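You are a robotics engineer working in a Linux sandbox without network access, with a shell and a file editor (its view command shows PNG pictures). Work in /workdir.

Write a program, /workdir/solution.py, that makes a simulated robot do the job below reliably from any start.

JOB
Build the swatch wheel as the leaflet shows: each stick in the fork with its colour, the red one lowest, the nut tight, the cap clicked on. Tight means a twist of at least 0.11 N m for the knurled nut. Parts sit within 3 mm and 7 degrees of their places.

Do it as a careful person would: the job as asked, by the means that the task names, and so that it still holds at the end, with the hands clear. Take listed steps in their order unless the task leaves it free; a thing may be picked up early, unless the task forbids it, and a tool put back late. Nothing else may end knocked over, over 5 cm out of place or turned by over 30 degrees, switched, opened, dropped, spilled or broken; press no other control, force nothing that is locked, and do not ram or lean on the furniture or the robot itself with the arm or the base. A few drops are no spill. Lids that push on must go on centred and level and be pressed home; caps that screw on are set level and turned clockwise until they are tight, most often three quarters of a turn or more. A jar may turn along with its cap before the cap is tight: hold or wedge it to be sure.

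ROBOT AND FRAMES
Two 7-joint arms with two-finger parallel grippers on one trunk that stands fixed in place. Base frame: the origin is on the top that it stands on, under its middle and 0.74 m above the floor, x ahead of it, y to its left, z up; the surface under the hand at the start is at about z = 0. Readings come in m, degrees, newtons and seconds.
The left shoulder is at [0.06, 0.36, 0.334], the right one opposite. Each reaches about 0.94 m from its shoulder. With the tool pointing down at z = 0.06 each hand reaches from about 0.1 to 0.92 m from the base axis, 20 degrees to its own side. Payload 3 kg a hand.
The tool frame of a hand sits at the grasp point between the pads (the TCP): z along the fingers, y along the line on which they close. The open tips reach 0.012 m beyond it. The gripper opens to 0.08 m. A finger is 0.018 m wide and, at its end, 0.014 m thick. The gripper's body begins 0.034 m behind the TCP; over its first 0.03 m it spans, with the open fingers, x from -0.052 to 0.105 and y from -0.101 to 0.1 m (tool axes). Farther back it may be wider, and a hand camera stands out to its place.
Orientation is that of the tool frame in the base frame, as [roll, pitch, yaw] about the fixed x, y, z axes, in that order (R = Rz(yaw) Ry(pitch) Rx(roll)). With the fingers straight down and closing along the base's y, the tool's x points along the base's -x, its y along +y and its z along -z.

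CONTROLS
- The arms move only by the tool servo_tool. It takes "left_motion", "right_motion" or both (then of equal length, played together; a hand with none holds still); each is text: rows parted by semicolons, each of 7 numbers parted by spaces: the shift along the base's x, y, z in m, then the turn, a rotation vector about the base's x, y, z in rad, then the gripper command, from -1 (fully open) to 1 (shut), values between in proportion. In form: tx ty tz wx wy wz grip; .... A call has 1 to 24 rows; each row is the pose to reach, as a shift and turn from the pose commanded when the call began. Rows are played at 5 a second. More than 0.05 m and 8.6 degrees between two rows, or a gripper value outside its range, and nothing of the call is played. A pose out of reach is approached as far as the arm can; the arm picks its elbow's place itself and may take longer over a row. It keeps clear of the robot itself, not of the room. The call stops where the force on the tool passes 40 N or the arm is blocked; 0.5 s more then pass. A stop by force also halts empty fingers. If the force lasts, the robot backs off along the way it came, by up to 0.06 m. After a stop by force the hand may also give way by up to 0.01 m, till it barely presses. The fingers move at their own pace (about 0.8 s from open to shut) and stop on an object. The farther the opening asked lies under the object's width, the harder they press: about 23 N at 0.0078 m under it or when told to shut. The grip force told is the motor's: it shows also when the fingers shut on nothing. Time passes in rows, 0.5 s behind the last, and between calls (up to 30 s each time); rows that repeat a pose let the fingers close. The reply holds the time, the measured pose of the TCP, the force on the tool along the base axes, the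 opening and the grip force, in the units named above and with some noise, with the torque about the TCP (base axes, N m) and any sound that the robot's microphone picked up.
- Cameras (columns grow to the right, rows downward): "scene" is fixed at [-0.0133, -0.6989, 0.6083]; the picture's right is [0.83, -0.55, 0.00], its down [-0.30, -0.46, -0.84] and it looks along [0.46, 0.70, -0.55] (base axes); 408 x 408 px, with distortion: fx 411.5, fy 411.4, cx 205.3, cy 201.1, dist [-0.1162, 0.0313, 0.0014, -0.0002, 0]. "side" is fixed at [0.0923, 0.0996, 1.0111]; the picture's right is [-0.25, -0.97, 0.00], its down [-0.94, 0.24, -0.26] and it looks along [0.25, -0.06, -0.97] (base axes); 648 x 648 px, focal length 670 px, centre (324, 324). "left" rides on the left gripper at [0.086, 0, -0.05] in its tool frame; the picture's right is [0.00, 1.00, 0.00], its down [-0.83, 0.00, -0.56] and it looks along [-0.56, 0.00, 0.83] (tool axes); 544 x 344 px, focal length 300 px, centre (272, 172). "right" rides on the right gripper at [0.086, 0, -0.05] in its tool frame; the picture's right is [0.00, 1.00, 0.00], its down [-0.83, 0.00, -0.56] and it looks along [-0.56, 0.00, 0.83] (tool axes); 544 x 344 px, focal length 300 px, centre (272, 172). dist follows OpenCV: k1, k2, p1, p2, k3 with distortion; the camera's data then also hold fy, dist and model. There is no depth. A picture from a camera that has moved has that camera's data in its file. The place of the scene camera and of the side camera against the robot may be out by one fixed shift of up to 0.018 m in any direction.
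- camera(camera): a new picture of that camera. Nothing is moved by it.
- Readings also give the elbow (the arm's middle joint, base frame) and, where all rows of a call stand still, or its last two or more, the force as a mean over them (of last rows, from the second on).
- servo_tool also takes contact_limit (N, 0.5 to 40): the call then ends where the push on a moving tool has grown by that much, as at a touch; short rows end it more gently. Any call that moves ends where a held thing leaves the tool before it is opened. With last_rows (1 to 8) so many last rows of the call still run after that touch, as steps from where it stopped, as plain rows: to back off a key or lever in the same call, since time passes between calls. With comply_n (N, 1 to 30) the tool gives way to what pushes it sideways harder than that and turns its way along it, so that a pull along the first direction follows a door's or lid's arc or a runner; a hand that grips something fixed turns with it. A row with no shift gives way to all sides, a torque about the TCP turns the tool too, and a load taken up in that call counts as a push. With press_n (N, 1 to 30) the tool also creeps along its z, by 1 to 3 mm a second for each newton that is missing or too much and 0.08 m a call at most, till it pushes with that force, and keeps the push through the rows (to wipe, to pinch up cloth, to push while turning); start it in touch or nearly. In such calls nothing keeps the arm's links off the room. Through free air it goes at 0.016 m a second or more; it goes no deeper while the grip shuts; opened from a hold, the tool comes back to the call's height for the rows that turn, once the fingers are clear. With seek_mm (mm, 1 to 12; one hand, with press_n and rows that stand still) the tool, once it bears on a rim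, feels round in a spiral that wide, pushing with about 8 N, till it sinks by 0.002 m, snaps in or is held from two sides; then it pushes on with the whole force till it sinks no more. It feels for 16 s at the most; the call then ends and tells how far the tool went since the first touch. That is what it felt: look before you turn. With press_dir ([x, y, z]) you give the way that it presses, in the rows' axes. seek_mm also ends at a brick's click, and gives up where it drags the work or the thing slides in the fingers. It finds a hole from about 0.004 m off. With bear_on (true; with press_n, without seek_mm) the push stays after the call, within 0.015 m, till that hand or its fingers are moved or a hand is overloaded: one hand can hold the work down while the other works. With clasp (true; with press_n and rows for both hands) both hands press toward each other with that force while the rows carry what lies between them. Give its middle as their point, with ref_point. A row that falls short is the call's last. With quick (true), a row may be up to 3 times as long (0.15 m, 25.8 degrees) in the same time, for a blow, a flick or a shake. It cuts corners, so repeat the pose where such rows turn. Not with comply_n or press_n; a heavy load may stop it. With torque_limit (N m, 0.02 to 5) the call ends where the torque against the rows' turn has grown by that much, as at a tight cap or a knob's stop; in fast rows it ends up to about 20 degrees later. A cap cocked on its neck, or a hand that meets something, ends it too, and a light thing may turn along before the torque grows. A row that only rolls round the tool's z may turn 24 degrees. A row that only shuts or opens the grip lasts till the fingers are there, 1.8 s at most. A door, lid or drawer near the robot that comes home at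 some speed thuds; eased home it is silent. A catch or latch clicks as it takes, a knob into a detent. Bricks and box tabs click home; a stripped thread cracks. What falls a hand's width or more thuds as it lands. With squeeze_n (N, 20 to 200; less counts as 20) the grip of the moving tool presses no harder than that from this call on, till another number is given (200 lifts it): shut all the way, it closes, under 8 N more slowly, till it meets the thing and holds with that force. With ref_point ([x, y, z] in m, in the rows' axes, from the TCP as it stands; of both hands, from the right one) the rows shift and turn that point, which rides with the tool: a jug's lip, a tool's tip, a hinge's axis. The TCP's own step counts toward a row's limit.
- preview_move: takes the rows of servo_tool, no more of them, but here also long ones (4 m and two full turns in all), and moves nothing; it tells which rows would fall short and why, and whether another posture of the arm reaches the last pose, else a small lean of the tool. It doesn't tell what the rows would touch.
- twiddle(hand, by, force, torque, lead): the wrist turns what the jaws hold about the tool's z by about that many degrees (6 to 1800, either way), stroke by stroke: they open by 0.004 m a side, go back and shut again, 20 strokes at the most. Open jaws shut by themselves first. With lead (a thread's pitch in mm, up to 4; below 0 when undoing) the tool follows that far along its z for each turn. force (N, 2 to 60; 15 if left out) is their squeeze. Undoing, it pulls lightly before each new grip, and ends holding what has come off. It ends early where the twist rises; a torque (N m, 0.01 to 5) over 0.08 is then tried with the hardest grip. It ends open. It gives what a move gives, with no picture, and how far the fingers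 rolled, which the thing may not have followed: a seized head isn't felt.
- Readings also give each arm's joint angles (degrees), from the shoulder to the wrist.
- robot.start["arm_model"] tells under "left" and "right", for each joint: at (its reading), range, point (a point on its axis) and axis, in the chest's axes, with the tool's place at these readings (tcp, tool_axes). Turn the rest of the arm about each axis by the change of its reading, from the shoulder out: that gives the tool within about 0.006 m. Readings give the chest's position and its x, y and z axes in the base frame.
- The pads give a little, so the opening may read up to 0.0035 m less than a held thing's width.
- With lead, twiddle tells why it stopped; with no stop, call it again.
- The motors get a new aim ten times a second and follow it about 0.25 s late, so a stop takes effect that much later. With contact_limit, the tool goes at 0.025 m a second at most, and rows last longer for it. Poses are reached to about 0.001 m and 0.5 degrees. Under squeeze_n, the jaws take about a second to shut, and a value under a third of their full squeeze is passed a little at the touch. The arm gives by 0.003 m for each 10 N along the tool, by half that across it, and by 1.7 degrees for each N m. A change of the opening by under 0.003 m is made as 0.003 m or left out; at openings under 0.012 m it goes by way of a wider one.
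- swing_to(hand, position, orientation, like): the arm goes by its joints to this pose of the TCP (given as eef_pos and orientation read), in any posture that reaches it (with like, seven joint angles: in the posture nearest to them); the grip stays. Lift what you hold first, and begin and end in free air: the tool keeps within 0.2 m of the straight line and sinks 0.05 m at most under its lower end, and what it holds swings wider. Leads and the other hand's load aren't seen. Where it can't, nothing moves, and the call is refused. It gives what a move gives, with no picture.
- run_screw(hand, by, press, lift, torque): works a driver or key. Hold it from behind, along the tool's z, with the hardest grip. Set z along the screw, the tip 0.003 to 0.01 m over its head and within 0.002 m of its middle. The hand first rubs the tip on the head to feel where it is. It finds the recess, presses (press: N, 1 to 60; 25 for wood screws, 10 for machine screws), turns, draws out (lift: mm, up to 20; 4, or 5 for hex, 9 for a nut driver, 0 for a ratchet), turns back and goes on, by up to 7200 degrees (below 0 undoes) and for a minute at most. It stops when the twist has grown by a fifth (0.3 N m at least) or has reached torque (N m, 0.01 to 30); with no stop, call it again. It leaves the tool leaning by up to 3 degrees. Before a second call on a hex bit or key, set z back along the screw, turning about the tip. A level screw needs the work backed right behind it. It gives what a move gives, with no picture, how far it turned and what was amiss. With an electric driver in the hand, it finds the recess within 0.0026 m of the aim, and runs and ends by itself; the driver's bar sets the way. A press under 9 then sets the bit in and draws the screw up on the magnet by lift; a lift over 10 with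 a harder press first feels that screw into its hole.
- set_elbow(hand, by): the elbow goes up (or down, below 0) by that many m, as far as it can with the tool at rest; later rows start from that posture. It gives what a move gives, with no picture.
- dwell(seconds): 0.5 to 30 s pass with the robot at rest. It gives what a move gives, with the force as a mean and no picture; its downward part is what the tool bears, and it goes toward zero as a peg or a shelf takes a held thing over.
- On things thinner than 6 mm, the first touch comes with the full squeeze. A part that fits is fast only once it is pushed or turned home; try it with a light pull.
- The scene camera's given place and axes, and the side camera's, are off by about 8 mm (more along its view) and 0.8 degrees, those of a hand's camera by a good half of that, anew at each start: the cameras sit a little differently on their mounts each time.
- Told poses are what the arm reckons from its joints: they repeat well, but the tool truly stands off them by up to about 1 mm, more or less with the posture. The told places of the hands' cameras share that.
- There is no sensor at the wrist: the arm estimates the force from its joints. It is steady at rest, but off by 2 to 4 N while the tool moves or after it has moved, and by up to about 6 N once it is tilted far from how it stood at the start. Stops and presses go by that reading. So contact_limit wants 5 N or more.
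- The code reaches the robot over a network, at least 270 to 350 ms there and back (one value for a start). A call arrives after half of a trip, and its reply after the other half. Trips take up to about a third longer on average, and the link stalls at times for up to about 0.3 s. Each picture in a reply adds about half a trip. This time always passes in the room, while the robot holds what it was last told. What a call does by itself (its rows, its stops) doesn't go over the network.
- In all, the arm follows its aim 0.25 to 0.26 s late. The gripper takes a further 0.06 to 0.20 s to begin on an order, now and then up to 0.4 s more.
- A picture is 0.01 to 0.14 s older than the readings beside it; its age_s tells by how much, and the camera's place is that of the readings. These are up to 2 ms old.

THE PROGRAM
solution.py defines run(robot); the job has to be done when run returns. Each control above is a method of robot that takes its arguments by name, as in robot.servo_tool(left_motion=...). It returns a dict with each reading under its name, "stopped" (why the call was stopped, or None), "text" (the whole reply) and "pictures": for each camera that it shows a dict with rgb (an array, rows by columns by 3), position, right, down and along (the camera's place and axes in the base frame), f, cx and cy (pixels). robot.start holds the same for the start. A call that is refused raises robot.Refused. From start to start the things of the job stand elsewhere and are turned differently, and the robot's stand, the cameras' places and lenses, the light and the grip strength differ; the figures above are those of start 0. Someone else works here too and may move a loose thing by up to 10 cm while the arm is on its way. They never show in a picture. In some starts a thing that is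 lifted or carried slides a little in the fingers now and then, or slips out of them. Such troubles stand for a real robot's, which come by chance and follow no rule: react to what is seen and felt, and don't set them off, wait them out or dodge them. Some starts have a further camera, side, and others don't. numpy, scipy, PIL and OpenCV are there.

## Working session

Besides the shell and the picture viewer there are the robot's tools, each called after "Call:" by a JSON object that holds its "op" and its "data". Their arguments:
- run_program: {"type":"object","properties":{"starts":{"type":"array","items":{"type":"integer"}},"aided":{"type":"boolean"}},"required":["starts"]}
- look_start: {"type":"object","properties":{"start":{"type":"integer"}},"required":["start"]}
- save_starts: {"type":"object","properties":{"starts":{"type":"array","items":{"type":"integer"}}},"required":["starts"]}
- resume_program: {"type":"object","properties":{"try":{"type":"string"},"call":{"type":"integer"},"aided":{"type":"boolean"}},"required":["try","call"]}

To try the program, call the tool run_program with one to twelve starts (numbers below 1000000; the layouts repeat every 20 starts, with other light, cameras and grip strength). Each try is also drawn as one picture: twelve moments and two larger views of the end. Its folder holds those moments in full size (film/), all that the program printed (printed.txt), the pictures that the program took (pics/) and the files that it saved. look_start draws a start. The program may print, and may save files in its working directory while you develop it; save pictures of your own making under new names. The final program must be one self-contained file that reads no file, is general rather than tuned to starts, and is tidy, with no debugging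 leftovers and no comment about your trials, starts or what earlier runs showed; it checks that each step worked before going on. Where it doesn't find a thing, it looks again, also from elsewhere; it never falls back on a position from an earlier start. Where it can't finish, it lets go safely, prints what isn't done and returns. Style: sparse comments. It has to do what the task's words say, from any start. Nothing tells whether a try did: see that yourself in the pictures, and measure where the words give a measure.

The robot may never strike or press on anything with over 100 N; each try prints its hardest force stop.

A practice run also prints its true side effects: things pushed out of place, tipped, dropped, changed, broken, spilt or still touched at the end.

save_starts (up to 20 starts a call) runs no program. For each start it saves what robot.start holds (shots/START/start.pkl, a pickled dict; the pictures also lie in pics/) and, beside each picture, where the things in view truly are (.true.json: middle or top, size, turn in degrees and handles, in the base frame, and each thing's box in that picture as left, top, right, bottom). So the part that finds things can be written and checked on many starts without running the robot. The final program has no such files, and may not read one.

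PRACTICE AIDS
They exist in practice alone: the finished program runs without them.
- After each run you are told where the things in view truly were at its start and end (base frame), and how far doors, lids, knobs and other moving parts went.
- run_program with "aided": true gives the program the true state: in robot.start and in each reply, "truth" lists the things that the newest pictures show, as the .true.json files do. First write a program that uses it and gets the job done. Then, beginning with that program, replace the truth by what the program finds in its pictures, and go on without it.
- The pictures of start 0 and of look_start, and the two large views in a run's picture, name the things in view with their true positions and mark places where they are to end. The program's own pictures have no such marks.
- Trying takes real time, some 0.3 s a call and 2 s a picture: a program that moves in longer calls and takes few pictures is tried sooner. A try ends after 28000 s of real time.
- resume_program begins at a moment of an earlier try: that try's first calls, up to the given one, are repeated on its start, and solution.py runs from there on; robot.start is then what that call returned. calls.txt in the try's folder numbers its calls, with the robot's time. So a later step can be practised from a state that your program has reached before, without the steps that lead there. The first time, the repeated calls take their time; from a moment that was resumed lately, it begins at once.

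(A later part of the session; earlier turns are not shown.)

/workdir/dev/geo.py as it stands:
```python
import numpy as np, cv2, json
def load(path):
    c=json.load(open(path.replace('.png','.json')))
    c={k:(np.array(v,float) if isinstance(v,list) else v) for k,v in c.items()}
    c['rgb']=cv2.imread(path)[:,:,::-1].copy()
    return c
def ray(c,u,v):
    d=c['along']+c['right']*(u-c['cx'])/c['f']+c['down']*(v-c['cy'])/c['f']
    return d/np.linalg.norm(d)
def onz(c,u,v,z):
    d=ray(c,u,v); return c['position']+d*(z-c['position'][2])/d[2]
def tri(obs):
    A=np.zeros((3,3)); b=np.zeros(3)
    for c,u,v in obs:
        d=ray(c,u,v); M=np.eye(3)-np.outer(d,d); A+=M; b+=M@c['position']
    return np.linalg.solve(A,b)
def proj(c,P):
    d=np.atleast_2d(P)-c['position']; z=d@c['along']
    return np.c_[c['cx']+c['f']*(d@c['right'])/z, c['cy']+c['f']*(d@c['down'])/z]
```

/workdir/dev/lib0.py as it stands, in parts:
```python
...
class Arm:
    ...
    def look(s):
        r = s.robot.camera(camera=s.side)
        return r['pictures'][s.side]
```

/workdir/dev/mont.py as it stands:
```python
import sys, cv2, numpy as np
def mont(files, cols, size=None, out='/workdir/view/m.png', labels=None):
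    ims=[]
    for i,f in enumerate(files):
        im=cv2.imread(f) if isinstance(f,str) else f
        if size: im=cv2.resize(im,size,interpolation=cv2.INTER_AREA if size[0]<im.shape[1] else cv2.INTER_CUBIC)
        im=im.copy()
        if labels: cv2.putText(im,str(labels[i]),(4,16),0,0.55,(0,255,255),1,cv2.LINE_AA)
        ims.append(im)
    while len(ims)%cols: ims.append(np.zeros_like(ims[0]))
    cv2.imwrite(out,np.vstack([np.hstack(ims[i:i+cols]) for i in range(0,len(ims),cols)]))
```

View /workdir/view/a.png

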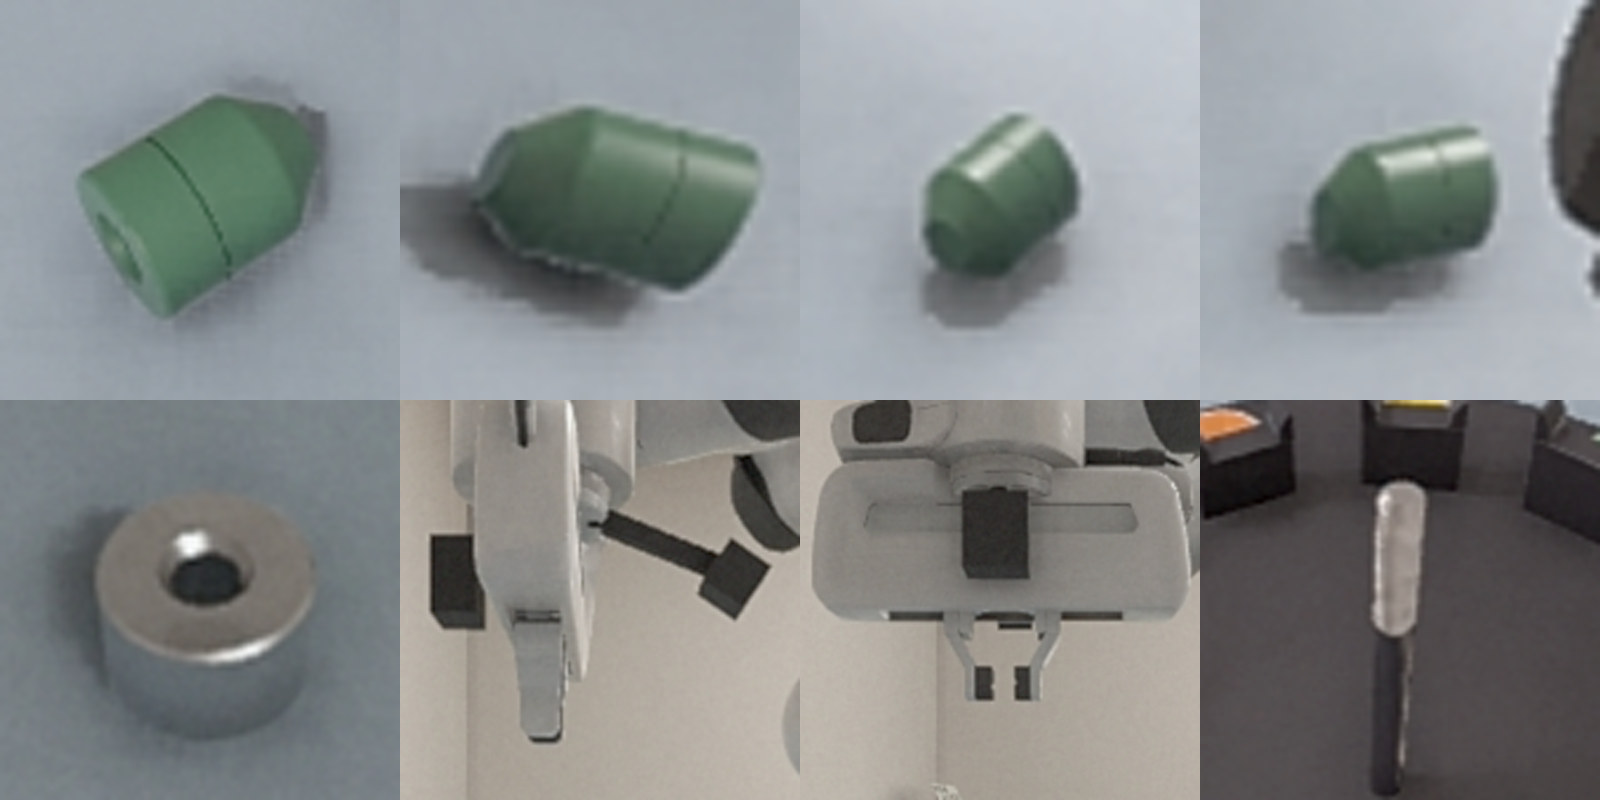

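```bash
cd /workdir; cat >> dev/geo.py <<'E'
def rect(c,centre,z,half,res,yaw=0):
    n=int(2*half/res); a=np.radians(yaw)
    s=(np.arange(n)-n/2+0.5)*res
    X,Y=np.meshgrid(-s,-s,indexing='ij')
    P=np.stack([centre[0]+X*np.cos(a)-Y*np.sin(a),centre[1]+X*np.sin(a)+Y*np.cos(a),np.full_like(X,z)],-1).reshape(-1,3)
    uv=proj(c,P).reshape(n,n,2).astype('float32')
    return cv2.remap(c['rgb'],uv[...,0]-.5,uv[...,1]-.5,cv2.INTER_CUBIC)
E
cat > dev/ba1.py <<'E'
import sys,glob,pickle; sys.path.insert(0,'/workdir/dev')
from geo import *
from scipy.spatial.transform import Rotation as Rot
from scipy.optimize import least_squares
from scipy.ndimage import map_coordinates, gaussian_filter1d
np.set_printoptions(precision=4,suppress=True,linewidth=170)
log=pickle.load(open('/workdir/runs/005_start0/explore1.pkl','rb'))[:13]
pics=[l['pictures']['right'] for l in log]
def corr(c,h,dt=np.zeros(3)):
    A=np.c_[c['right'],c['down'],c['along']]; A=Rot.from_matrix(A).as_matrix()
    B=A@Rot.from_rotvec(h[3:]).as_matrix()
    d=dict(c); d['position']=c['position']+A@h[:3]+dt; d['right'],d['down'],d['along']=B.T
    return d
def dots(g):
    a=g[2]-np.arange(13)*2*np.pi/13
    return np.c_[g[0]+g[4]*np.cos(a),g[1]+g[4]*np.sin(a),np.full(13,g[3])]
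def measure(c,g,win):
    gray=c['rgb'].astype(float).mean(2)
    out=[]
    for k,D in enumerate(dots(g)):
        for t in np.arange(32)*2*np.pi/32:
            rs=g[5]+np.linspace(-win,win,41)
            uv=proj(c,D+np.outer(rs,[np.cos(t),np.sin(t),0]))
            if uv.min()<3 or uv[:,0].max()>540 or uv[:,1].max()>340: continue
            # skip what the forks hide
            P=D+g[5]*np.array([np.cos(t),np.sin(t),0]); d=c['position']-P
            Q=P+np.outer(np.linspace(0,0.05,26)/d[2],d)
            rr=np.hypot(Q[:,0]-g[0],Q[:,1]-g[1]); 
            if ((rr<0.0725)&(rr>0.058)&(Q[:,2]<g[3]+0.024+0.002*k)).any(): continue
            p=map_coordinates(gray,[uv[:,1]-.5,uv[:,0]-.5],order=3)
            gr=-np.gradient(p); i=gr.argmax()
            if i in(0,40) or p.max()-p[i:].min()<30: continue
            o=0.5*(gr[i-1]-gr[i+1])/(gr[i-1]-2*gr[i]+gr[i+1])
            out.append((k,*(uv[i]+o*(uv[i+1]-uv[i]))))
    return np.array(out)
def res(c,g,m):
    d=c['along']+np.outer((m[:,1]-c['cx'])/c['f'],c['right'])+np.outer((m[:,2]-c['cy'])/c['f'],c['down'])
    P=c['position']+d*((g[3]-c['position'][2])/d[:,2])[:,None]
    return (np.linalg.norm(P-dots(g)[m[:,0].astype(int)],axis=1)-g[5])*1e3
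g=np.array([0.320,-0.003,np.radians(180),0.012,0.079,0.0085]); h=np.zeros(6); dt=np.zeros((13,3))
for win,free in ((0.005,0),(0.004,0),(0.003,0),(0.002,1),(0.0015,1),(0.0015,1)):
    M=[measure(corr(c,h,t),g,win) for c,t in zip(pics,dt)]
    def f(x):
        T=x[12:].reshape(-1,3) if free else dt
        return np.concatenate([res(corr(c,x[6:12],t),x[:6],m) for c,m,t in zip(pics,M,T)]+[T.ravel()*1e3*0.5])
    s=least_squares(f,np.r_[g,h,dt.ravel() if free else []],loss='soft_l1',f_scale=0.15,x_scale=1e-3)
    g,h=s.x[:6],s.x[6:12]
    if free: dt=s.x[12:].reshape(-1,3)
    print(win,[len(m) for m in M],'mad',np.median(abs(s.fun)),g*[1e3,1e3,57.3,1e3,1e3,1e3],h*np.repeat([1e3,57.3],3))
print(dt*1e3)
pickle.dump((g,h,dt,[corr(c,h,t) for c,t in zip(pics,dt)]),open('/workdir/dev/ba1.pkl','wb'))
E
python3 dev/ba1.py
```

```text
0.005 [70, 64, 62, 63, 66, 41, 47, 50, 76, 100, 88, 156, 169] mad 0.09174680372380992 [320.9414  -0.0434 179.8005  11.7073  77.7531   8.8612] [ 5.2454 -1.0544  1.4591 -0.4397 -0.7316  0.0971]
0.004 [58, 56, 63, 66, 76, 64, 55, 57, 58, 93, 83, 143, 156] mad 0.08868399393827456 [320.9595   0.023  179.7858  11.6291  77.8837   8.8872] [ 5.3786 -1.0992  1.1023 -0.4594 -0.7535  0.1018]
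0.003 [59, 57, 66, 68, 79, 65, 56, 60, 60, 97, 86, 149, 157] mad 0.08971334120278993 [320.9599   0.0214 179.7821  11.64    77.8636   8.8785] [ 5.3643 -1.0946  1.1493 -0.458  -0.7507  0.1065]
0.002 [62, 56, 67, 68, 81, 68, 57, 62, 59, 95, 86, 149, 157] mad 0.05175082221890552 [320.91     0.0126 180.0585  11.8471  77.2382   8.8046] [ 4.419  -0.9334  2.5735 -0.3755 -0.4736 -0.0585]
0.0015 [61, 53, 58, 66, 74, 70, 53, 57, 53, 81, 75, 145, 149] mad 0.05154566490605736 [320.9156   0.0172 180.0758  11.816   77.332    8.8178] [ 4.3594 -0.9559  2.3402 -0.3868 -0.4541 -0.0674]
0.0015 [61, 53, 57, 67, 78, 71, 54, 58, 56, 80, 75, 145, 149] mad 0.0521652039974143 [320.9143   0.0156 180.0746  11.821   77.3191   8.816 ] [ 4.3617 -0.9521  2.3725 -0.3849 -0.4549 -0.0669]
[[-0.096   0.1468  0.1511]
 [ 0.138  -0.056   0.0131]
 [-0.2463 -0.1751  0.1471]
 [-0.1383  0.0191 -0.1099]
 [-0.0378  0.0836  0.0292]
 [ 0.0234 -0.2651 -0.0159]
 [-0.0524 -0.1121  0.0678]
 [-0.0384  0.0386  0.0501]
 [ 0.1138  0.0594  0.1358]
 [ 0.3222  0.1206 -0.325 ]
 [ 0.0293 -0.1472 -0.5372]
 [-0.0414  0.0297  0.0234]
 [ 0.0739  0.211   0.0299]]
```

```bash
cd /workdir; cat >> dev/geo.py <<'E'
def plane(c,O,ex,ey,xr,yr,res,grid=0.005,gamma=0.6):
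    xs=np.arange(xr[0],xr[1],res)+res/2; ys=np.arange(yr[1],yr[0],-res)-res/2
    X,Y=np.meshgrid(xs,ys)
    P=np.asarray(O)+X.reshape(-1,1)*np.asarray(ex)+Y.reshape(-1,1)*np.asarray(ey)
    uv=proj(c,P).reshape(*X.shape,2).astype('float32')
    im=cv2.remap(np.ascontiguousarray(c['rgb'][:,:,::-1]),uv[...,0]-.5,uv[...,1]-.5,cv2.INTER_CUBIC)
    im=(255*(im/255.)**gamma).astype('uint8')
    if grid:
        for x in np.arange(np.ceil(xr[0]/grid),xr[1]/grid)*grid:
            u=int(round((x-xr[0])/res-.5)); im[::4,min(u,im.shape[1]-1)]=(0,255,255); cv2.putText(im,'%g'%round(x*1e3),(u+1,im.shape[0]-3),0,0.33,(0,255,255))
        for y in np.arange(np.ceil(yr[0]/grid),yr[1]/grid)*grid:
            v=int(round((yr[1]-y)/res-.5)); im[min(v,im.shape[0]-1),::4]=(0,255,255); cv2.putText(im,'%g'%round(y*1e3),(1,v-1),0,0.33,(0,255,255))
    return im
from scipy.spatial.transform import Rotation as Rot
def corr(c,h,dt=np.zeros(3)):
    A=np.c_[c['right'],c['down'],c['along']]; A=Rot.from_matrix(A).as_matrix()
    B=A@Rot.from_rotvec(h[3:]).as_matrix()
    d=dict(c); d['position']=c['position']+A@h[:3]+dt; d['right'],d['down'],d['along']=B.T
    return d
E
python3 - <<'E'
import sys,glob,pickle; sys.path.insert(0,'dev')
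from geo import *
g,h,dt,P=pickle.load(open('dev/ba1.pkl','rb'))
E=[corr(load(f'runs/003_start0/pics/{n}_right.png'),h) for n in ('019','021','023','026','028','030')]
O=np.array([g[0],g[1],0]); Z=np.array([0,0,1.])
o=[]
for c in (P[11],P[12],E[1],P[5]):
    d=O-c['position']; d[2]=0; d/=np.linalg.norm(d); ex=np.cross(d,Z)
    o.append(plane(c,O,ex,Z,(-0.01,0.01),(0.005,0.085),0.0001))
def fork(c,k,r):
    a=g[2]-k*2*np.pi/13; e=np.array([np.cos(a),np.sin(a),0]); t=np.cross(Z,e)
    return plane(c,O+r*e,t,Z,(-0.014,0.014),(0.005,0.085),0.0001)
o+= [fork(E[2],0,0.068),fork(E[2],12,0.068),fork(P[7],12,0.062)]
cv2.imwrite('view/a.png',np.hstack(o))
o=[plane(P[10],O+[0,0,0.012],[0,-1,0],[1,0,0],(-0.04,0.04),(-0.1,-0.04),0.0001),
plane(E[4],[0.389,-0.228,0.018],[np.cos(-.035),np.sin(-.035),0],[-np.sin(-.035),np.cos(-.035),0],(-0.075,0.075),(-0.02,0.02),0.0001)]
W=1500
o=[np.pad(i[:,:W],((0,0),(0,W-i[:,:W].shape[1]),(0,0))) for i in o]
cv2.imwrite('view/b.png',np.vstack(o))
E
```

```text
(no output)
```

View /workdir/view/a.png

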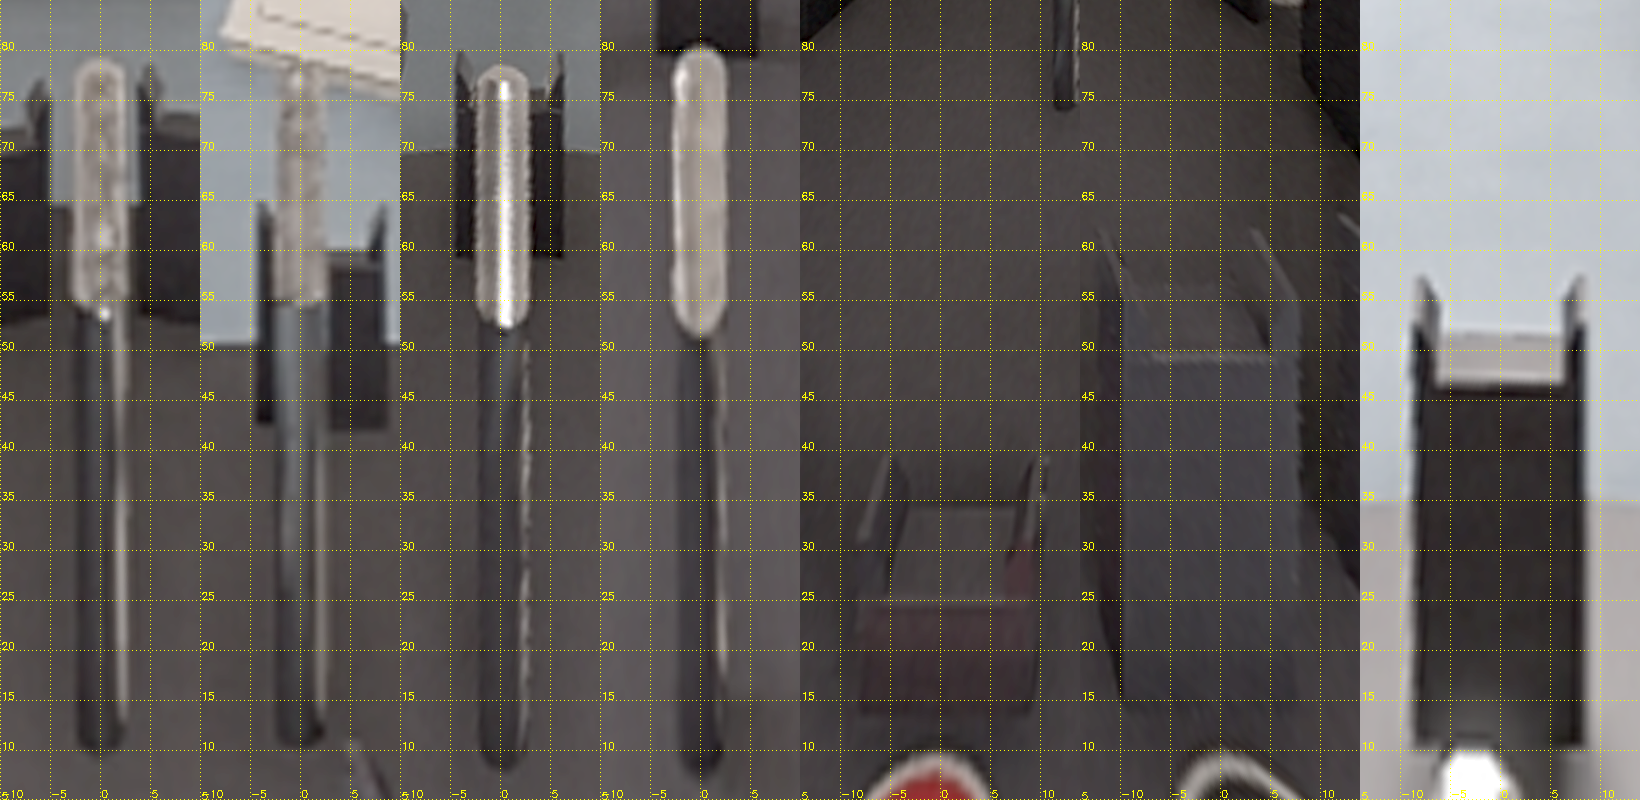

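View /workdir/view/b.png

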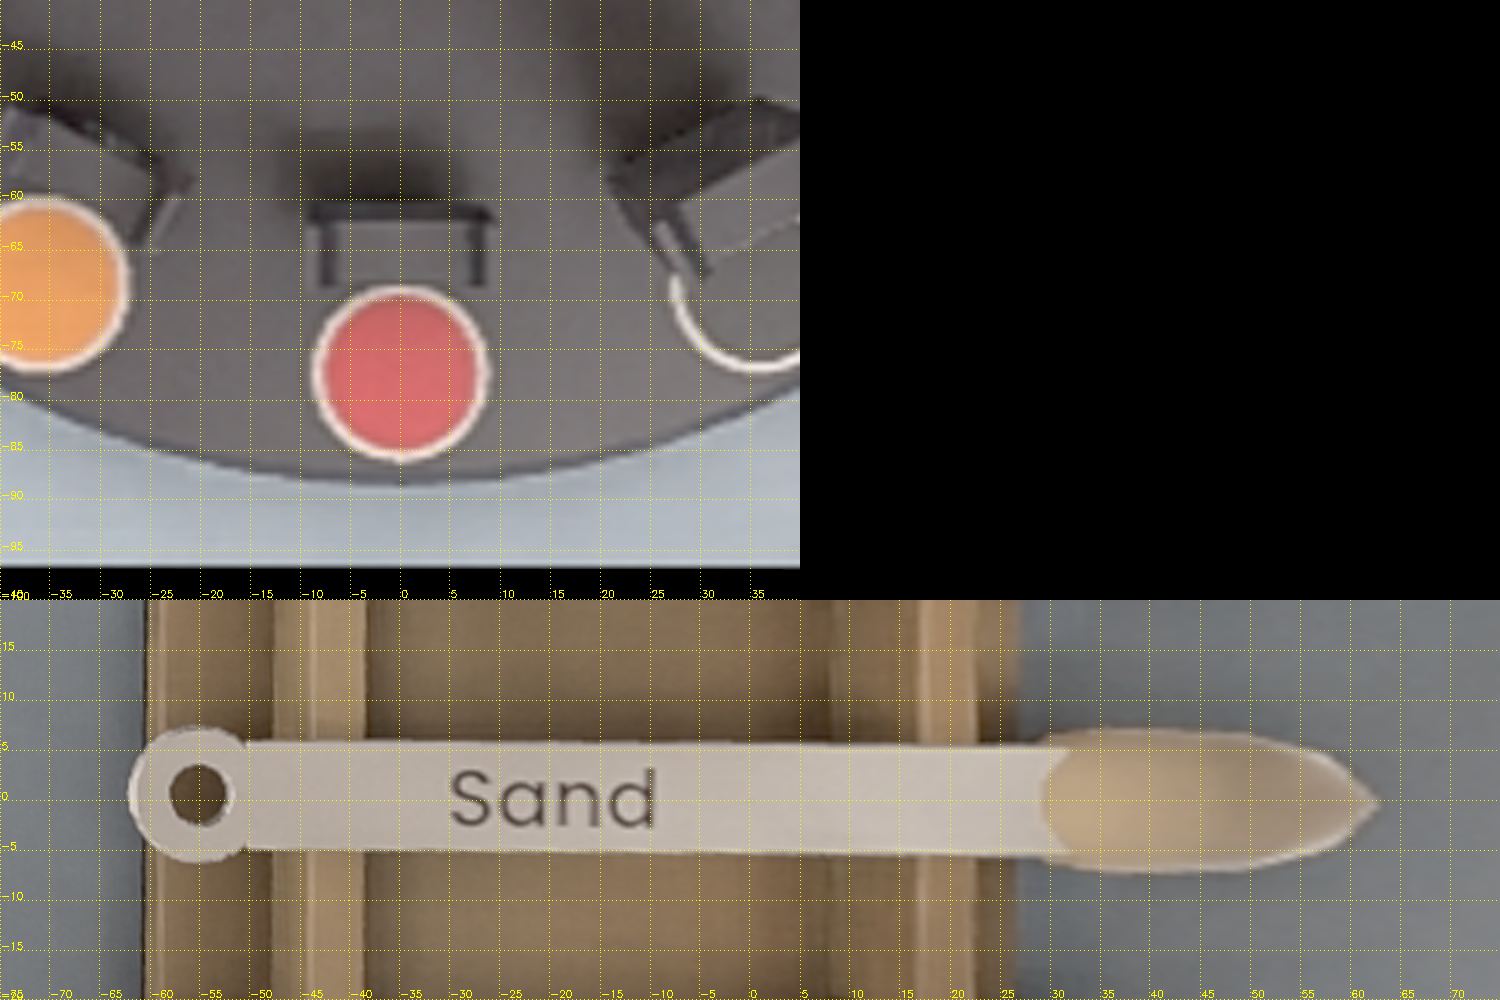

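```bash
cd /workdir; cat > dev/lib1.py <<'E'
import numpy as np, cv2, pickle
from scipy.spatial.transform import Rotation as Rot
np.set_printoptions(precision=2, suppress=True, linewidth=170)

def tool_R(yaw, pitch=0.0):
    return (Rot.from_euler('z', yaw, degrees=True) * Rot.from_euler('y', pitch, degrees=True)).as_matrix() @ np.diag([-1., 1., -1.])
def gv(w): return 1 - w / 0.04
LOG = []
class Arm:
    def __init__(s, robot, side):
        s.robot, s.side = robot, side
        s.take(robot.start); s.sync()
        s.grip = gv(s.r[side + '_gripper_width']) if s.r[side + '_gripper_force'] < 5 else 1
        s.grip = float(np.clip(s.grip, -1, 1))
    def sync(s): s.cp, s.cR = s.p.copy(), s.R.copy()
    def take(s, r):
        s.r = r
        s.p = np.array(r[s.side + '_eef_pos'], float)
        s.R = Rot.from_euler('xyz', r[s.side + '_orientation'], degrees=True).as_matrix()
        return r
    def move(s, p=None, R=None, grip=None, step=0.04, turn=8.0, hold=0, **kw):
        R = s.cR if R is None else R
        p = s.cp if p is None else np.asarray(p, float)
        if grip is not None: s.grip = grip
        while True:
            d = p - s.cp
            w = Rot.from_matrix(R @ s.cR.T).as_rotvec()
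            n = int(max(1, np.ceil(np.linalg.norm(d) / step), np.ceil(np.degrees(np.linalg.norm(w)) / turn)))
            m = min(n, 24 - hold)
            rows = [np.r_[d * k / n, w * k / n, s.grip] for k in range(1, m + 1)]
            s.cp, s.cR = s.cp + rows[-1][:3], Rot.from_rotvec(rows[-1][3:6]).as_matrix() @ s.cR
            rows += [rows[-1]] * hold
            r = s.take(s.robot.servo_tool(**{s.side + '_motion': '; '.join(' '.join('%.6f' % v for v in row) for row in rows)}, **kw))
            if r['stopped']:
                print('STOP', r['stopped']); s.sync()
            if m == n or r['stopped']:
                return r
    def err(s, p, R):
        return np.asarray(p) - s.p, Rot.from_matrix(R @ s.R.T).as_rotvec()
    def fine(s, p, R, tag=''):
        for i in range(5):
            e, w = s.err(p, R)
            print('   fine', tag, e * 1e3, np.degrees(w))
            if np.linalg.norm(e) < 0.00022 and np.linalg.norm(w) < 0.003: break
            s.move(s.cp + e, Rot.from_rotvec(w).as_matrix() @ s.cR, hold=1)
    def show(s, tag):
        r = s.r; k = s.side + '_'
        print(tag, 'p', s.p * 1e3, 'cmd-p', (s.cp - s.p) * 1e3, 'F', r[k + 'contact_force'], 'w', r[k + 'gripper_width'], r[k + 'gripper_force'], 'q', r[k + 'joint angles'])
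    def look(s, tag='', cam=None):
        r = s.robot.camera(camera=cam or s.side)
        pic = r['pictures'][cam or s.side]
        LOG.append(dict(tag=tag, pic=pic, arm=s.r, side=s.side, truth=r.get('truth')))
        return pic
def truth(r, name):
    return [t for t in r['truth'] if t['name'].startswith(name)][0]
def save(): pickle.dump(LOG, open('log.pkl', 'wb'))
E
cat dev/lib1.py > solution.py; cat >> solution.py <<'E'

def run(robot):
    try: go(robot)
    finally: save()

def go(robot):
    L, Rr = Arm(robot, 'left'), Arm(robot, 'right')
    C = np.array([0.321, 0.0, 0]); Z = np.array([0, 0, 1.])
    Rr.move([0.42, -0.33, 0.32], tool_R(0))
    a = L
    c = np.array(truth(robot.start, 'hub collar')['centre']); c[2] = 0
    R = tool_R(0)
    a.move(c + 0.06 * Z, R, grip=gv(0.034)); a.show('above'); a.fine(c + 0.06 * Z, R); a.look('above collar')
    a.move(a.cp - 0.045 * Z, step=0.01); a.show('down'); a.fine(c + 0.015 * Z, R); a.look('at collar')
    a.move(grip=1, hold=4, squeeze_n=30); a.show('grip'); a.look('gripped')
    a.move(a.cp + 0.10 * Z); a.look('lifted')
    p = C + 0.098 * Z
    a.move(p + 0.02 * Z); a.move(p); a.fine(p, R); a.look('over pin')
    a.move(a.cp - 0.012 * Z, step=0.002, contact_limit=6); a.show('in'); a.look('in')
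    a.move(a.cp - 0.038 * Z, step=0.005, contact_limit=6); a.show('in2'); a.look('in2')
    a.move(grip=gv(0.03), hold=3); a.show('open')
    a.move(C + 0.12 * Z); a.look('after')
    t = truth(robot.start, 'green display'); yaw = t['yaw']; e = np.array([np.cos(np.radians(yaw)), np.sin(np.radians(yaw)), 0])
    c = np.array(t['centre']); c[2] = 0; hole = c - 0.0555 * e; D = 0.042
    g = hole + D * e; R = tool_R(yaw)
    a.move(g + 0.12 * Z, R, grip=gv(0.02)); a.move(g + 0.055 * Z); a.fine(g + 0.055 * Z, R); a.look('above stick')
    a.move(a.cp - 0.030 * Z, step=0.01, contact_limit=8); a.fine(g + 0.025 * Z, R); a.show('down'); a.look('at stick')
    a.move(grip=1, hold=4, squeeze_n=25); a.show('grip'); a.look('gripped')
    a.move(a.cp + 0.10 * Z); a.look('lifted')
    yaw = 180 - 3 * 360 / 13; e = np.array([np.cos(np.radians(yaw)), np.sin(np.radians(yaw)), 0]); R = tool_R(yaw)
    p = C + D * e + (0.081 + 0.009) * Z
    a.move(p + 0.03 * Z, R); a.look('high'); a.move(p); a.fine(p, R); a.look('over pin')
    a.move(a.cp - 0.010 * Z, step=0.002, contact_limit=6); a.show('in'); a.look('in')
    a.move(a.cp - 0.038 * Z, step=0.005, contact_limit=6); a.show('in2'); a.look('in2')
    a.move(grip=gv(0.017), hold=3); a.show('open'); a.look('open')
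    a.move(a.cp + 0.09 * Z); a.look('after')
E
cat > dev/showlog.py <<'E'
import sys,glob,pickle; sys.path.insert(0,'/workdir/dev')
from mont import *
run=sorted(glob.glob('/workdir/runs/%s*'%sys.argv[1]))[-1]
log=pickle.load(open(run+'/log.pkl','rb'))
idx=eval(sys.argv[2]) if len(sys.argv)>2 else range(len(log))
cols=int(sys.argv[3]) if len(sys.argv)>3 else 3
g=lambda im:(255*(im/255.)**0.8).astype('uint8')
ims=[g(cv2.resize(cv2.rotate(log[i]['pic']['rgb'][:,:,::-1],cv2.ROTATE_180),(544,344))) for i in idx]
mont(ims,cols,None if cols<=3 else (408,258),'/workdir/view/a.png',['%d %s'%(i,log[i]['tag']) for i in idx])
E
```

```text
(no output)
```

Call:
{"op": "run_program", "data": {"starts": [0], "aided": true}}

```text
start 0: the program ran to its end; ended at 86 s after 70 calls; force stops 0; side effects: none; picture: runs/006_start0/film.png
truly, at the start (base frame, m): hub collar middle [0.475, 0.249, 0.006], turned -8.0 degrees; red display stick middle [0.335, 0.25, 0.018], turned 20.0 degrees; orange display stick middle [0.39, -0.196, 0.018], turned -2.0 degrees; yellow display stick middle [0.301, 0.34, 0.018], turned 20.0 degrees; green display stick middle [0.357, 0.19, 0.018], turned 20.0 degrees; teal display stick middle [0.387, -0.26, 0.018], turned -2.0 degrees; blue display stick middle [0.324, 0.28, 0.018], turned 20.0 degrees; purple display stick middle [0.392, -0.164, 0.018], turned -2.0 degrees; pink display stick middle [0.385, -0.324, 0.018], turned -2.0 degrees; white display stick middle [0.346, 0.22, 0.018], turned 20.0 degrees; beige display stick middle [0.389, -0.228, 0.018], turned -2.0 degrees; brown display stick middle [0.313, 0.31, 0.018], turned 20.0 degrees; grey display stick middle [0.368, 0.16, 0.018], turned 20.0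 degrees; black display stick middle [0.386, -0.292, 0.018], turned -2.0 degrees; hub washer middle [0.139, 0.234, 0.004], turned 62.0 degrees; knurled nut middle [0.35, -0.38, 0.006], turned -147.0 degrees
truly, at the end (base frame, m): hub collar middle [0.32, 0.0, 0.018], turned -22.0 degrees; red display stick middle [0.335, 0.25, 0.018], turned 20.0 degrees; orange display stick middle [0.39, -0.196, 0.018], turned -2.0 degrees; yellow display stick middle [0.301, 0.34, 0.018], turned 20.0 degrees; green display stick middle [0.314, 0.055, 0.033], turned 97.0 degrees; teal display stick middle [0.387, -0.26, 0.018], turned -2.0 degrees; blue display stick middle [0.324, 0.28, 0.018], turned 20.0 degrees; purple display stick middle [0.392, -0.164, 0.018], turned -2.0 degrees; pink display stick middle [0.385, -0.324, 0.018], turned -2.0 degrees; white display stick middle [0.346, 0.22, 0.018], turned 20.0 degrees; beige display stick middle [0.389, -0.228, 0.018], turned -2.0 degrees; brown display stick middle [0.313, 0.31, 0.018], turned 20.0 degrees; grey display stick middle [0.368, 0.16, 0.018], turned 20.0 degrees; black display stick middle [0.386, -0.292, 0.018], turned -2.0 degrees; hub washer middle [0.139, 0.234, 0.004], turned 62.0 degrees; knurled nut middle [0.35, -0.38, 0.006], turned -147.0 degrees
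.4] [0.1 0.1 0.1]
   fine  [ 0.2 -0.2 -0.6] [-0.2 -0.3 -0.4]
   fine  [-0.1 -0.1  0.2] [0.1 0.1 0.1]
grip p [475.1 249.1  14.8] cmd-p [-0.1 -0.3  0.5] F [-0.6, 1.5, -0.1] w 0.0178 23.6 q [9.2, 24.0, 3.7, 147.5, -9.8, 8.5, 22.2]
   fine  [0.3 0.1 0.2] [0.  0.1 0.1]
   fine  [0.4 0.1 0.3] [0.1 0.1 0.1]
   fine  [-0.9 -0.5 -0.4] [-0.1 -0.2 -0.3]
   fine  [-0.2  0.5  0. ] [-0.1 -0.2  0.2]
   fine  [ 0.6 -0.2  0.2] [ 0.1  0.1 -0.1]
in p [320.9  -0.2  85.8] cmd-p [0.3 0.2 0.5] F [0.1, 1.0, 2.6] w 0.0178 23.3 q [29.5, 13.3, 22.0, 147.5, -14.3, 20.5, 64.5]
in2 p [321.   -0.4  48.2] cmd-p [0.2 0.4 0.1] F [1.1, 0.2, 3.0] w 0.0168 23.1 q [33.7, 20.1, 16.4, 145.9, -21.1, 15.6, 69.6]
open p [321.   -0.3  48.3] cmd-p [0.2 0.3 0. ] F [1.1, 0.3, 3.1] w 0.03 0.1 q [33.7, 20.1, 16.4, 145.9, -21.0, 15.6, 69.6]
   fine  [0.31 0.08 0.4 ] [-0.03 -0.22  0.  ]
   fine  [-0.59  0.38 -0.5 ] [ 0.07 -0.19 -0.  ]
   fine  [ 0.01 -0.52  0.3 ] [-0.08  0.5   0.  ]
   fine  [ 0.51 -0.02  0.7 ] [ 0.07 -0.19 -0.  ]
   fine  [ 0.31  0.28 -0.5 ] [ 0.07 -0.19 -0.  ]
   fine  [-0.19 -0.02  0.  ] [-0.04  0.41  0.  ]
   fine  [-0.29 -0.12 -0.2 ] [ 0.01 -0.32  0.  ]
   fine  [-0.29  0.08 -0.1 ] [0.03 0.22 0.  ]
   fine  [ 0.51 -0.62 -0.1 ] [0.03 0.22 0.  ]
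   fine  [-0.49 -0.02 -0.2 ] [-0.25 -0.2   0.  ]
down p [343.6 184.8  24.9] cmd-p [ 0.56  0.11 -0.1 ] F [1.4, 0.8, -0.9] w 0.0198 0.0 q [25.0, 15.8, 1.1, 164.0, -20.9, 0.1, 67.0]
grip p [343.7 184.7  24.9] cmd-p [ 0.46  0.21 -0.1 ] F [0.7, 0.6, -0.3] w 0.0099 23.3 q [25.1, 15.8, 1.0, 163.9, -20.9, 0.2, 67.0]
   fine  [ 0.14  0.39 -0.1 ] [-0.02  0.2   0.12]
   fine  [-0.46 -0.21  0.1 ] [ 0.11 -0.09 -0.28]
   fine  [ 0.44 -1.01  0.2 ] [ 0.02 -0.2   0.22]
   fine  [0.04 0.59 0.2 ] [ 0.02 -0.2   0.22]
   fine  [0.14 0.69 0.2 ] [-0.32  0.16 -0.28]
STOP stopped in row 4 (left hand): the force on the tool changed by as much as was asked; the commanded pose now lies on the row's line, as far along as the tool got
in p [316.   42.2  85.4] cmd-p [0. 0. 0.] F [-1.3, 0.9, 0.6] w 0.0099 23.5 q [-51.5, -28.3, 112.9, 150.0, 57.8, 31.0, 107.8]
STOP stopped in row 2 (left hand): the force on the tool changed by as much as was asked; the commanded pose now lies on the row's line, as far along as the tool got
in2 p [316.   42.2  84.5] cmd-p [0. 0. 0.] F [-0.1, 2.5, -0.4] w 0.0099 22.6 q [-51.7, -28.4, 113.1, 149.9, 58.0, 31.0, 107.6]
open p [316.   42.2  84.6] cmd-p [ 0.   0.  -0.1] F [0.0, 2.3, -0.4] w 0.0172 0.0 q [-51.7, -28.4, 113.1, 149.9, 58.0, 30.9, 107.6]
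```

```bash
cd /workdir; python3 dev/showlog.py 006 "range(15)" 4; head -12 runs/006_start0/printed.txt
```

```text
above p [474.8 248.9  59.3] cmd-p [0.2 0.1 0.7] F [1.5, 1.5, 0.3] w 0.0343 0.0 q [6.6, 15.6, 7.0, 149.6, -7.3, 15.1, 20.3]
   fine  [0.2 0.1 0.7] [-0.  -0.1  0.1]
   fine  [ 0.   0.1 -0.5] [0.  0.1 0.1]
   fine  [ 0.   0.1 -0.5] [0.  0.1 0.1]
   fine  [ 0.2 -0.3  0.6] [-0.   0.1 -0.4]
   fine  [-0.1  0.2 -0.6] [-0.2 -0.3  0.1]
down p [474.9 249.1  14.7] cmd-p [ 0.4  0.1 -0. ] F [-1.5, 1.5, 0.6] w 0.0343 0.0 q [9.2, 24.0, 3.7, 147.5, -9.9, 8.5, 22.2]
   fine  [ 0.1 -0.1  0.3] [0.1 0.1 0.1]
   fine  [ 0.1 -0.3  0.3] [0.1 0.1 0.1]
   fine  [-0.6  0.3  0.4] [0.1 0.1 0.1]
   fine  [ 0.2 -0.2 -0.6] [-0.2 -0.3 -0.4]
   fine  [-0.1 -0.1  0.2] [0.1 0.1 0.1]
```

View /workdir/view/a.png

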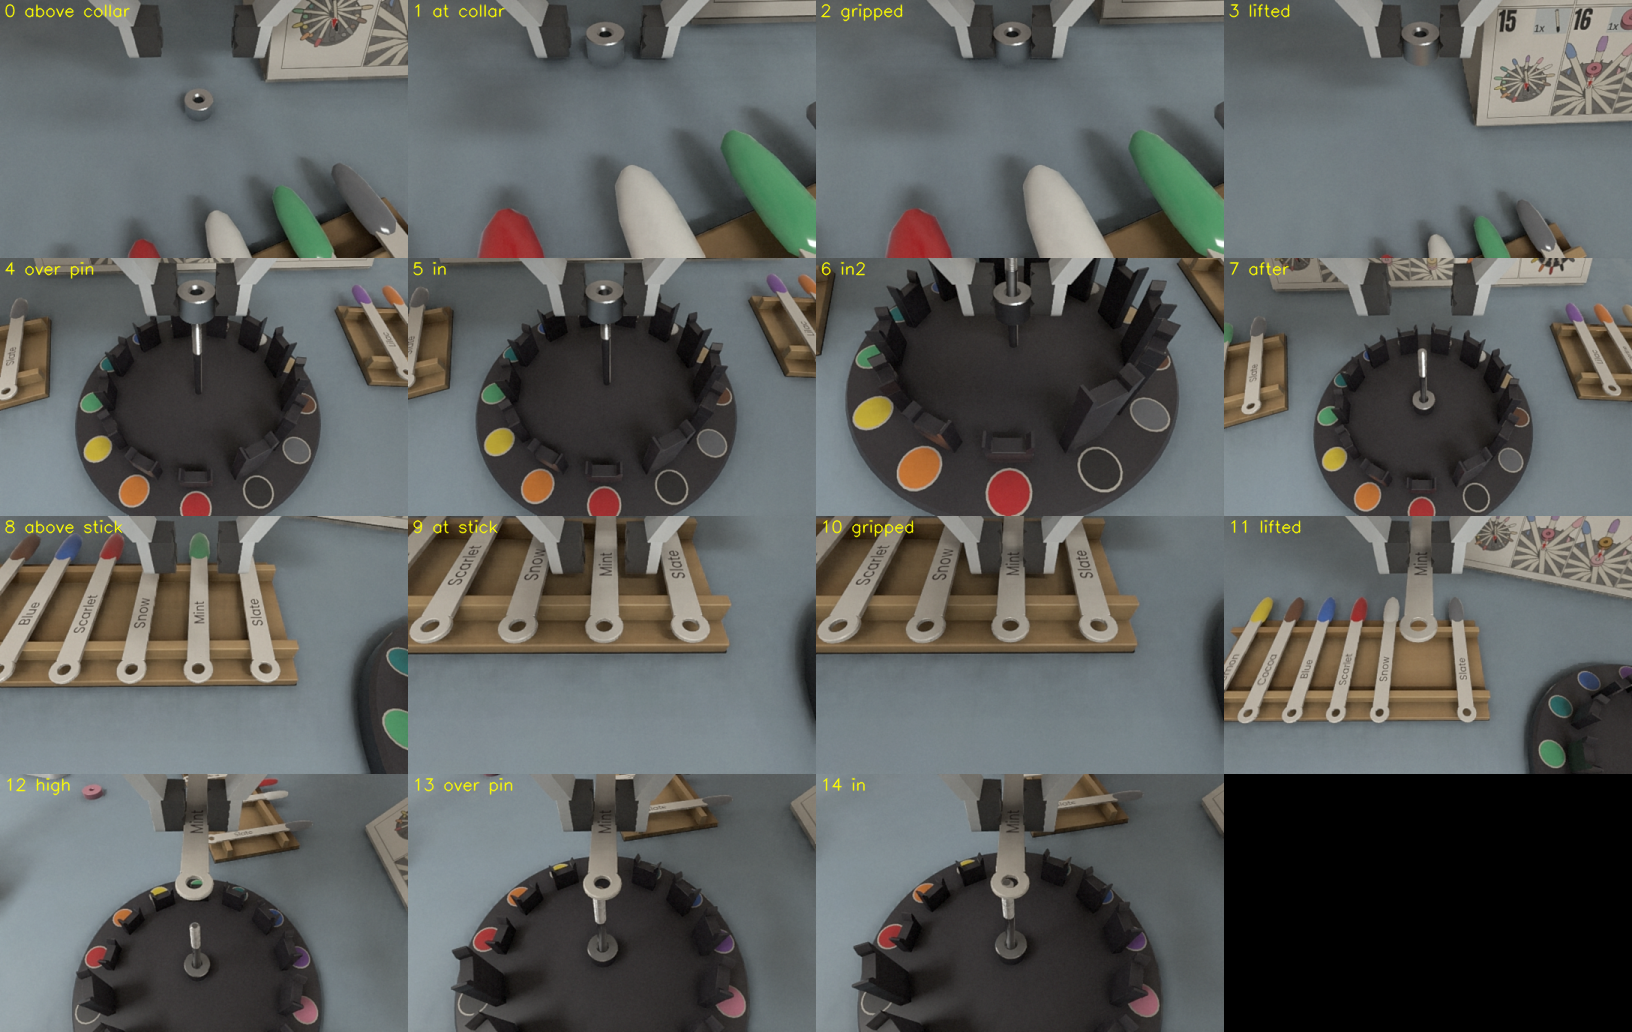

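```bash
cd /workdir; cat dev/lib1.py > solution.py; cat >> solution.py <<'E'

def rows(a, pts, **kw):
    rr = [np.r_[p - a.cp, 0, 0, 0, a.grip] for p in pts]
    a.cp = np.array(pts[-1])
    return a.take(a.robot.servo_tool(**{a.side + '_motion': '; '.join(' '.join('%.6f' % v for v in row) for row in rr)}, **kw))

def run(robot):
    L, Rr = Arm(robot, 'left'), Arm(robot, 'right')
    C = np.array([0.321, 0.0, 0]); Z = np.array([0, 0, 1.])
    a = Rr
    def pr(tag):
        w = np.degrees(Rot.from_matrix(a.R @ a.cR.T).as_rotvec())
        hole = (a.p + a.R @ [0.042, 0, 0.009]) - (a.cp + a.cR @ [0.042, 0, 0.009])
        print('%-8s' % tag, (a.p - a.cp) * 1e3, w, 'hole', hole * 1e3, a.r['right_contact_force'], a.r['right_joint angles'])
    for yaw in (14, 152):
        e = np.array([np.cos(np.radians(yaw)), np.sin(np.radians(yaw)), 0]); R = tool_R(yaw)
        p = C + 0.042 * e + 0.14 * Z
        a.move(p + 0.05 * Z, R); a.move(p); pr('arrive')
        for i in range(2): a.take(robot.dwell(seconds=1.5)); pr('dwell')
        for i in range(3): a.move(); pr('still')
        for i in range(3): rows(a, [p + 0.008 * Z, p + 0.008 * Z, p + 0.004 * Z, p]); pr('again')
        for i in range(6): a.move(a.cp - 0.002 * Z); pr('down2')
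        for i in range(3): a.move(a.cp - 0.008 * Z, step=0.002); pr('down8')
        for i in range(8): a.move(a.cp + [0.0002, 0, 0]); pr('x.2')
        for i in range(6): a.move(a.cp + [0, -0.0002, 0]); pr('y-.2')
E
```

```text
(no output)
```

Call:
{"op": "run_program", "data": {"starts": [0]}}

```text
start 0: the program ran to its end; ended at 86 s after 66 calls; force stops 0; side effects: none; picture: runs/007_start0/film.png
truly, at the start (base frame, m): hub collar middle [0.475, 0.249, 0.006], turned -8.0 degrees; red display stick middle [0.335, 0.25, 0.018], turned 20.0 degrees; orange display stick middle [0.39, -0.196, 0.018], turned -2.0 degrees; yellow display stick middle [0.301, 0.34, 0.018], turned 20.0 degrees; green display stick middle [0.357, 0.19, 0.018], turned 20.0 degrees; teal display stick middle [0.387, -0.26, 0.018], turned -2.0 degrees; blue display stick middle [0.324, 0.28, 0.018], turned 20.0 degrees; purple display stick middle [0.392, -0.164, 0.018], turned -2.0 degrees; pink display stick middle [0.385, -0.324, 0.018], turned -2.0 degrees; white display stick middle [0.346, 0.22, 0.018], turned 20.0 degrees; beige display stick middle [0.389, -0.228, 0.018], turned -2.0 degrees; brown display stick middle [0.313, 0.31, 0.018], turned 20.0 degrees; grey display stick middle [0.368, 0.16, 0.018], turned 20.0 degrees; black display stick middle [0.386, -0.292, 0.018], turned -2.0 degrees; hub washer middle [0.139, 0.234, 0.004], turned 62.0 degrees; knurled nut middle [0.35, -0.38, 0.006], turned -147.0 degrees
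truly, at the end (base frame, m): hub collar middle [0.475, 0.249, 0.006], turned -8.0 degrees; red display stick middle [0.335, 0.25, 0.018], turned 20.0 degrees; orange display stick middle [0.39, -0.196, 0.018], turned -2.0 degrees; yellow display stick middle [0.301, 0.34, 0.018], turned 20.0 degrees; green display stick middle [0.357, 0.19, 0.018], turned 20.0 degrees; teal display stick middle [0.387, -0.26, 0.018], turned -2.0 degrees; blue display stick middle [0.324, 0.28, 0.018], turned 20.0 degrees; purple display stick middle [0.392, -0.164, 0.018], turned -2.0 degrees; pink display stick middle [0.385, -0.324, 0.018], turned -2.0 degrees; white display stick middle [0.346, 0.22, 0.018], turned 20.0 degrees; beige display stick middle [0.389, -0.228, 0.018], turned -2.0 degrees; brown display stick middle [0.313, 0.31, 0.018], turned 20.0 degrees; grey display stick middle [0.368, 0.16, 0.018], turned 20.0 degrees; black display stick middle [0.386, -0.292, 0.018], turned -2.0 degrees; hub washer middle [0.139, 0.234, 0.004], turned 62.0 degrees; knurled nut middle [0.35, -0.38, 0.006], turned -147.0 degrees
.04 -0.14 -0.1 ] hole [0.07 0.02 0.47] [-0.2, -2.1, -0.6] [35.1, 4.7, 23.7, 148.9, -4.4, 26.8, -89.2]
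down2    [ 0.18 -0.02  0.  ] [ 0.04 -0.14 -0.1 ] hole [ 0.17 -0.08  0.07] [0.0, -2.0, 0.3] [35.1, 5.1, 23.6, 148.9, -4.8, 26.5, -89.0]
down8    [0.08 0.08 0.2 ] [ 0.04 -0.14 -0.1 ] hole [0.07 0.02 0.27] [0.3, -2.4, 0.1] [35.3, 6.5, 23.2, 148.9, -6.3, 25.2, -87.9]
down8    [0.48 0.08 0.2 ] [ 0.04 -0.14 -0.1 ] hole [0.47 0.02 0.27] [0.2, -1.8, 0.1] [35.5, 8.0, 22.7, 148.8, -7.8, 24.0, -86.8]
down8    [ 0.48 -0.02  0.  ] [ 0.04 -0.14 -0.1 ] hole [ 0.47 -0.08  0.07] [0.0, -1.0, 0.7] [35.8, 9.4, 22.0, 148.6, -9.4, 22.8, -85.7]
x.2      [ 0.28 -0.12  0.  ] [ 0.04 -0.14 -0.1 ] hole [ 0.27 -0.18  0.07] [0.0, -1.0, 0.6] [35.8, 9.4, 22.0, 148.6, -9.4, 22.8, -85.7]
x.2      [ 0.08 -0.12  0.  ] [ 0.04 -0.14 -0.1 ] hole [ 0.07 -0.18  0.07] [0.0, -1.0, 0.6] [35.8, 9.4, 22.0, 148.6, -9.4, 22.8, -85.7]
x.2      [-0.12 -0.12  0.  ] [ 0.04 -0.14 -0.1 ] hole [-0.13 -0.18  0.07] [0.0, -1.0, 0.7] [35.8, 9.4, 22.0, 148.6, -9.4, 22.8, -85.7]
x.2      [-0.32 -0.12  0.  ] [ 0.04 -0.14 -0.1 ] hole [-0.33 -0.18  0.07] [0.0, -1.0, 0.7] [35.8, 9.4, 22.0, 148.6, -9.4, 22.8, -85.7]
x.2      [0.58 0.08 0.1 ] [ 0.04 -0.14 -0.1 ] hole [0.57 0.02 0.17] [-0.4, -0.6, 0.6] [35.7, 9.5, 22.0, 148.5, -9.4, 22.9, -85.7]
x.2      [0.18 0.18 0.2 ] [ 0.04 -0.14 -0.1 ] hole [0.17 0.12 0.27] [-0.3, -0.6, 0.7] [35.7, 9.5, 22.0, 148.5, -9.4, 22.9, -85.7]
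x.2      [-0.02  0.18  0.2 ] [ 0.04 -0.14 -0.1 ] hole [-0.03  0.12  0.27] [-0.3, -0.5, 0.7] [35.7, 9.5, 22.0, 148.5, -9.4, 22.9, -85.7]
x.2      [ 0.68 -0.22  0.2 ] [ 0.04 -0.14 -0.1 ] hole [ 0.67 -0.28  0.27] [-0.2, -0.7, 0.8] [35.7, 9.5, 22.0, 148.5, -9.4, 22.9, -85.8]
y-.2     [ 0.58 -0.02  0.2 ] [ 0.04 -0.14 -0.1 ] hole [ 0.57 -0.08  0.27] [-0.4, -0.6, 0.8] [35.7, 9.5, 22.0, 148.5, -9.4, 22.8, -85.8]
y-.2     [0.58 0.18 0.2 ] [ 0.04 -0.14 -0.1 ] hole [0.57 0.12 0.27] [-0.5, -0.5, 0.8] [35.7, 9.5, 22.0, 148.5, -9.4, 22.8, -85.8]
y-.2     [0.58 0.38 0.2 ] [ 0.04 -0.14 -0.1 ] hole [0.57 0.32 0.27] [-0.5, -0.5, 0.8] [35.7, 9.5, 22.0, 148.5, -9.4, 22.8, -85.8]
y-.2     [0.58 0.58 0.2 ] [ 0.04 -0.14 -0.1 ] hole [0.57 0.52 0.27] [-0.5, -0.5, 0.8] [35.7, 9.5, 22.0, 148.5, -9.4, 22.8, -85.8]
y-.2     [-0.12 -0.12 -0.1 ] [ 0.04 -0.14 -0.1 ] hole [-0.13 -0.18 -0.03] [-0.3, -0.4, 0.5] [35.6, 9.4, 22.0, 148.7, -9.4, 22.8, -85.9]
y-.2     [-0.02  0.18  0.  ] [ 0.04 -0.14 -0.1 ] hole [-0.03  0.12  0.07] [-0.4, -0.4, 0.5] [35.6, 9.4, 22.0, 148.7, -9.3, 22.8, -85.9]
```

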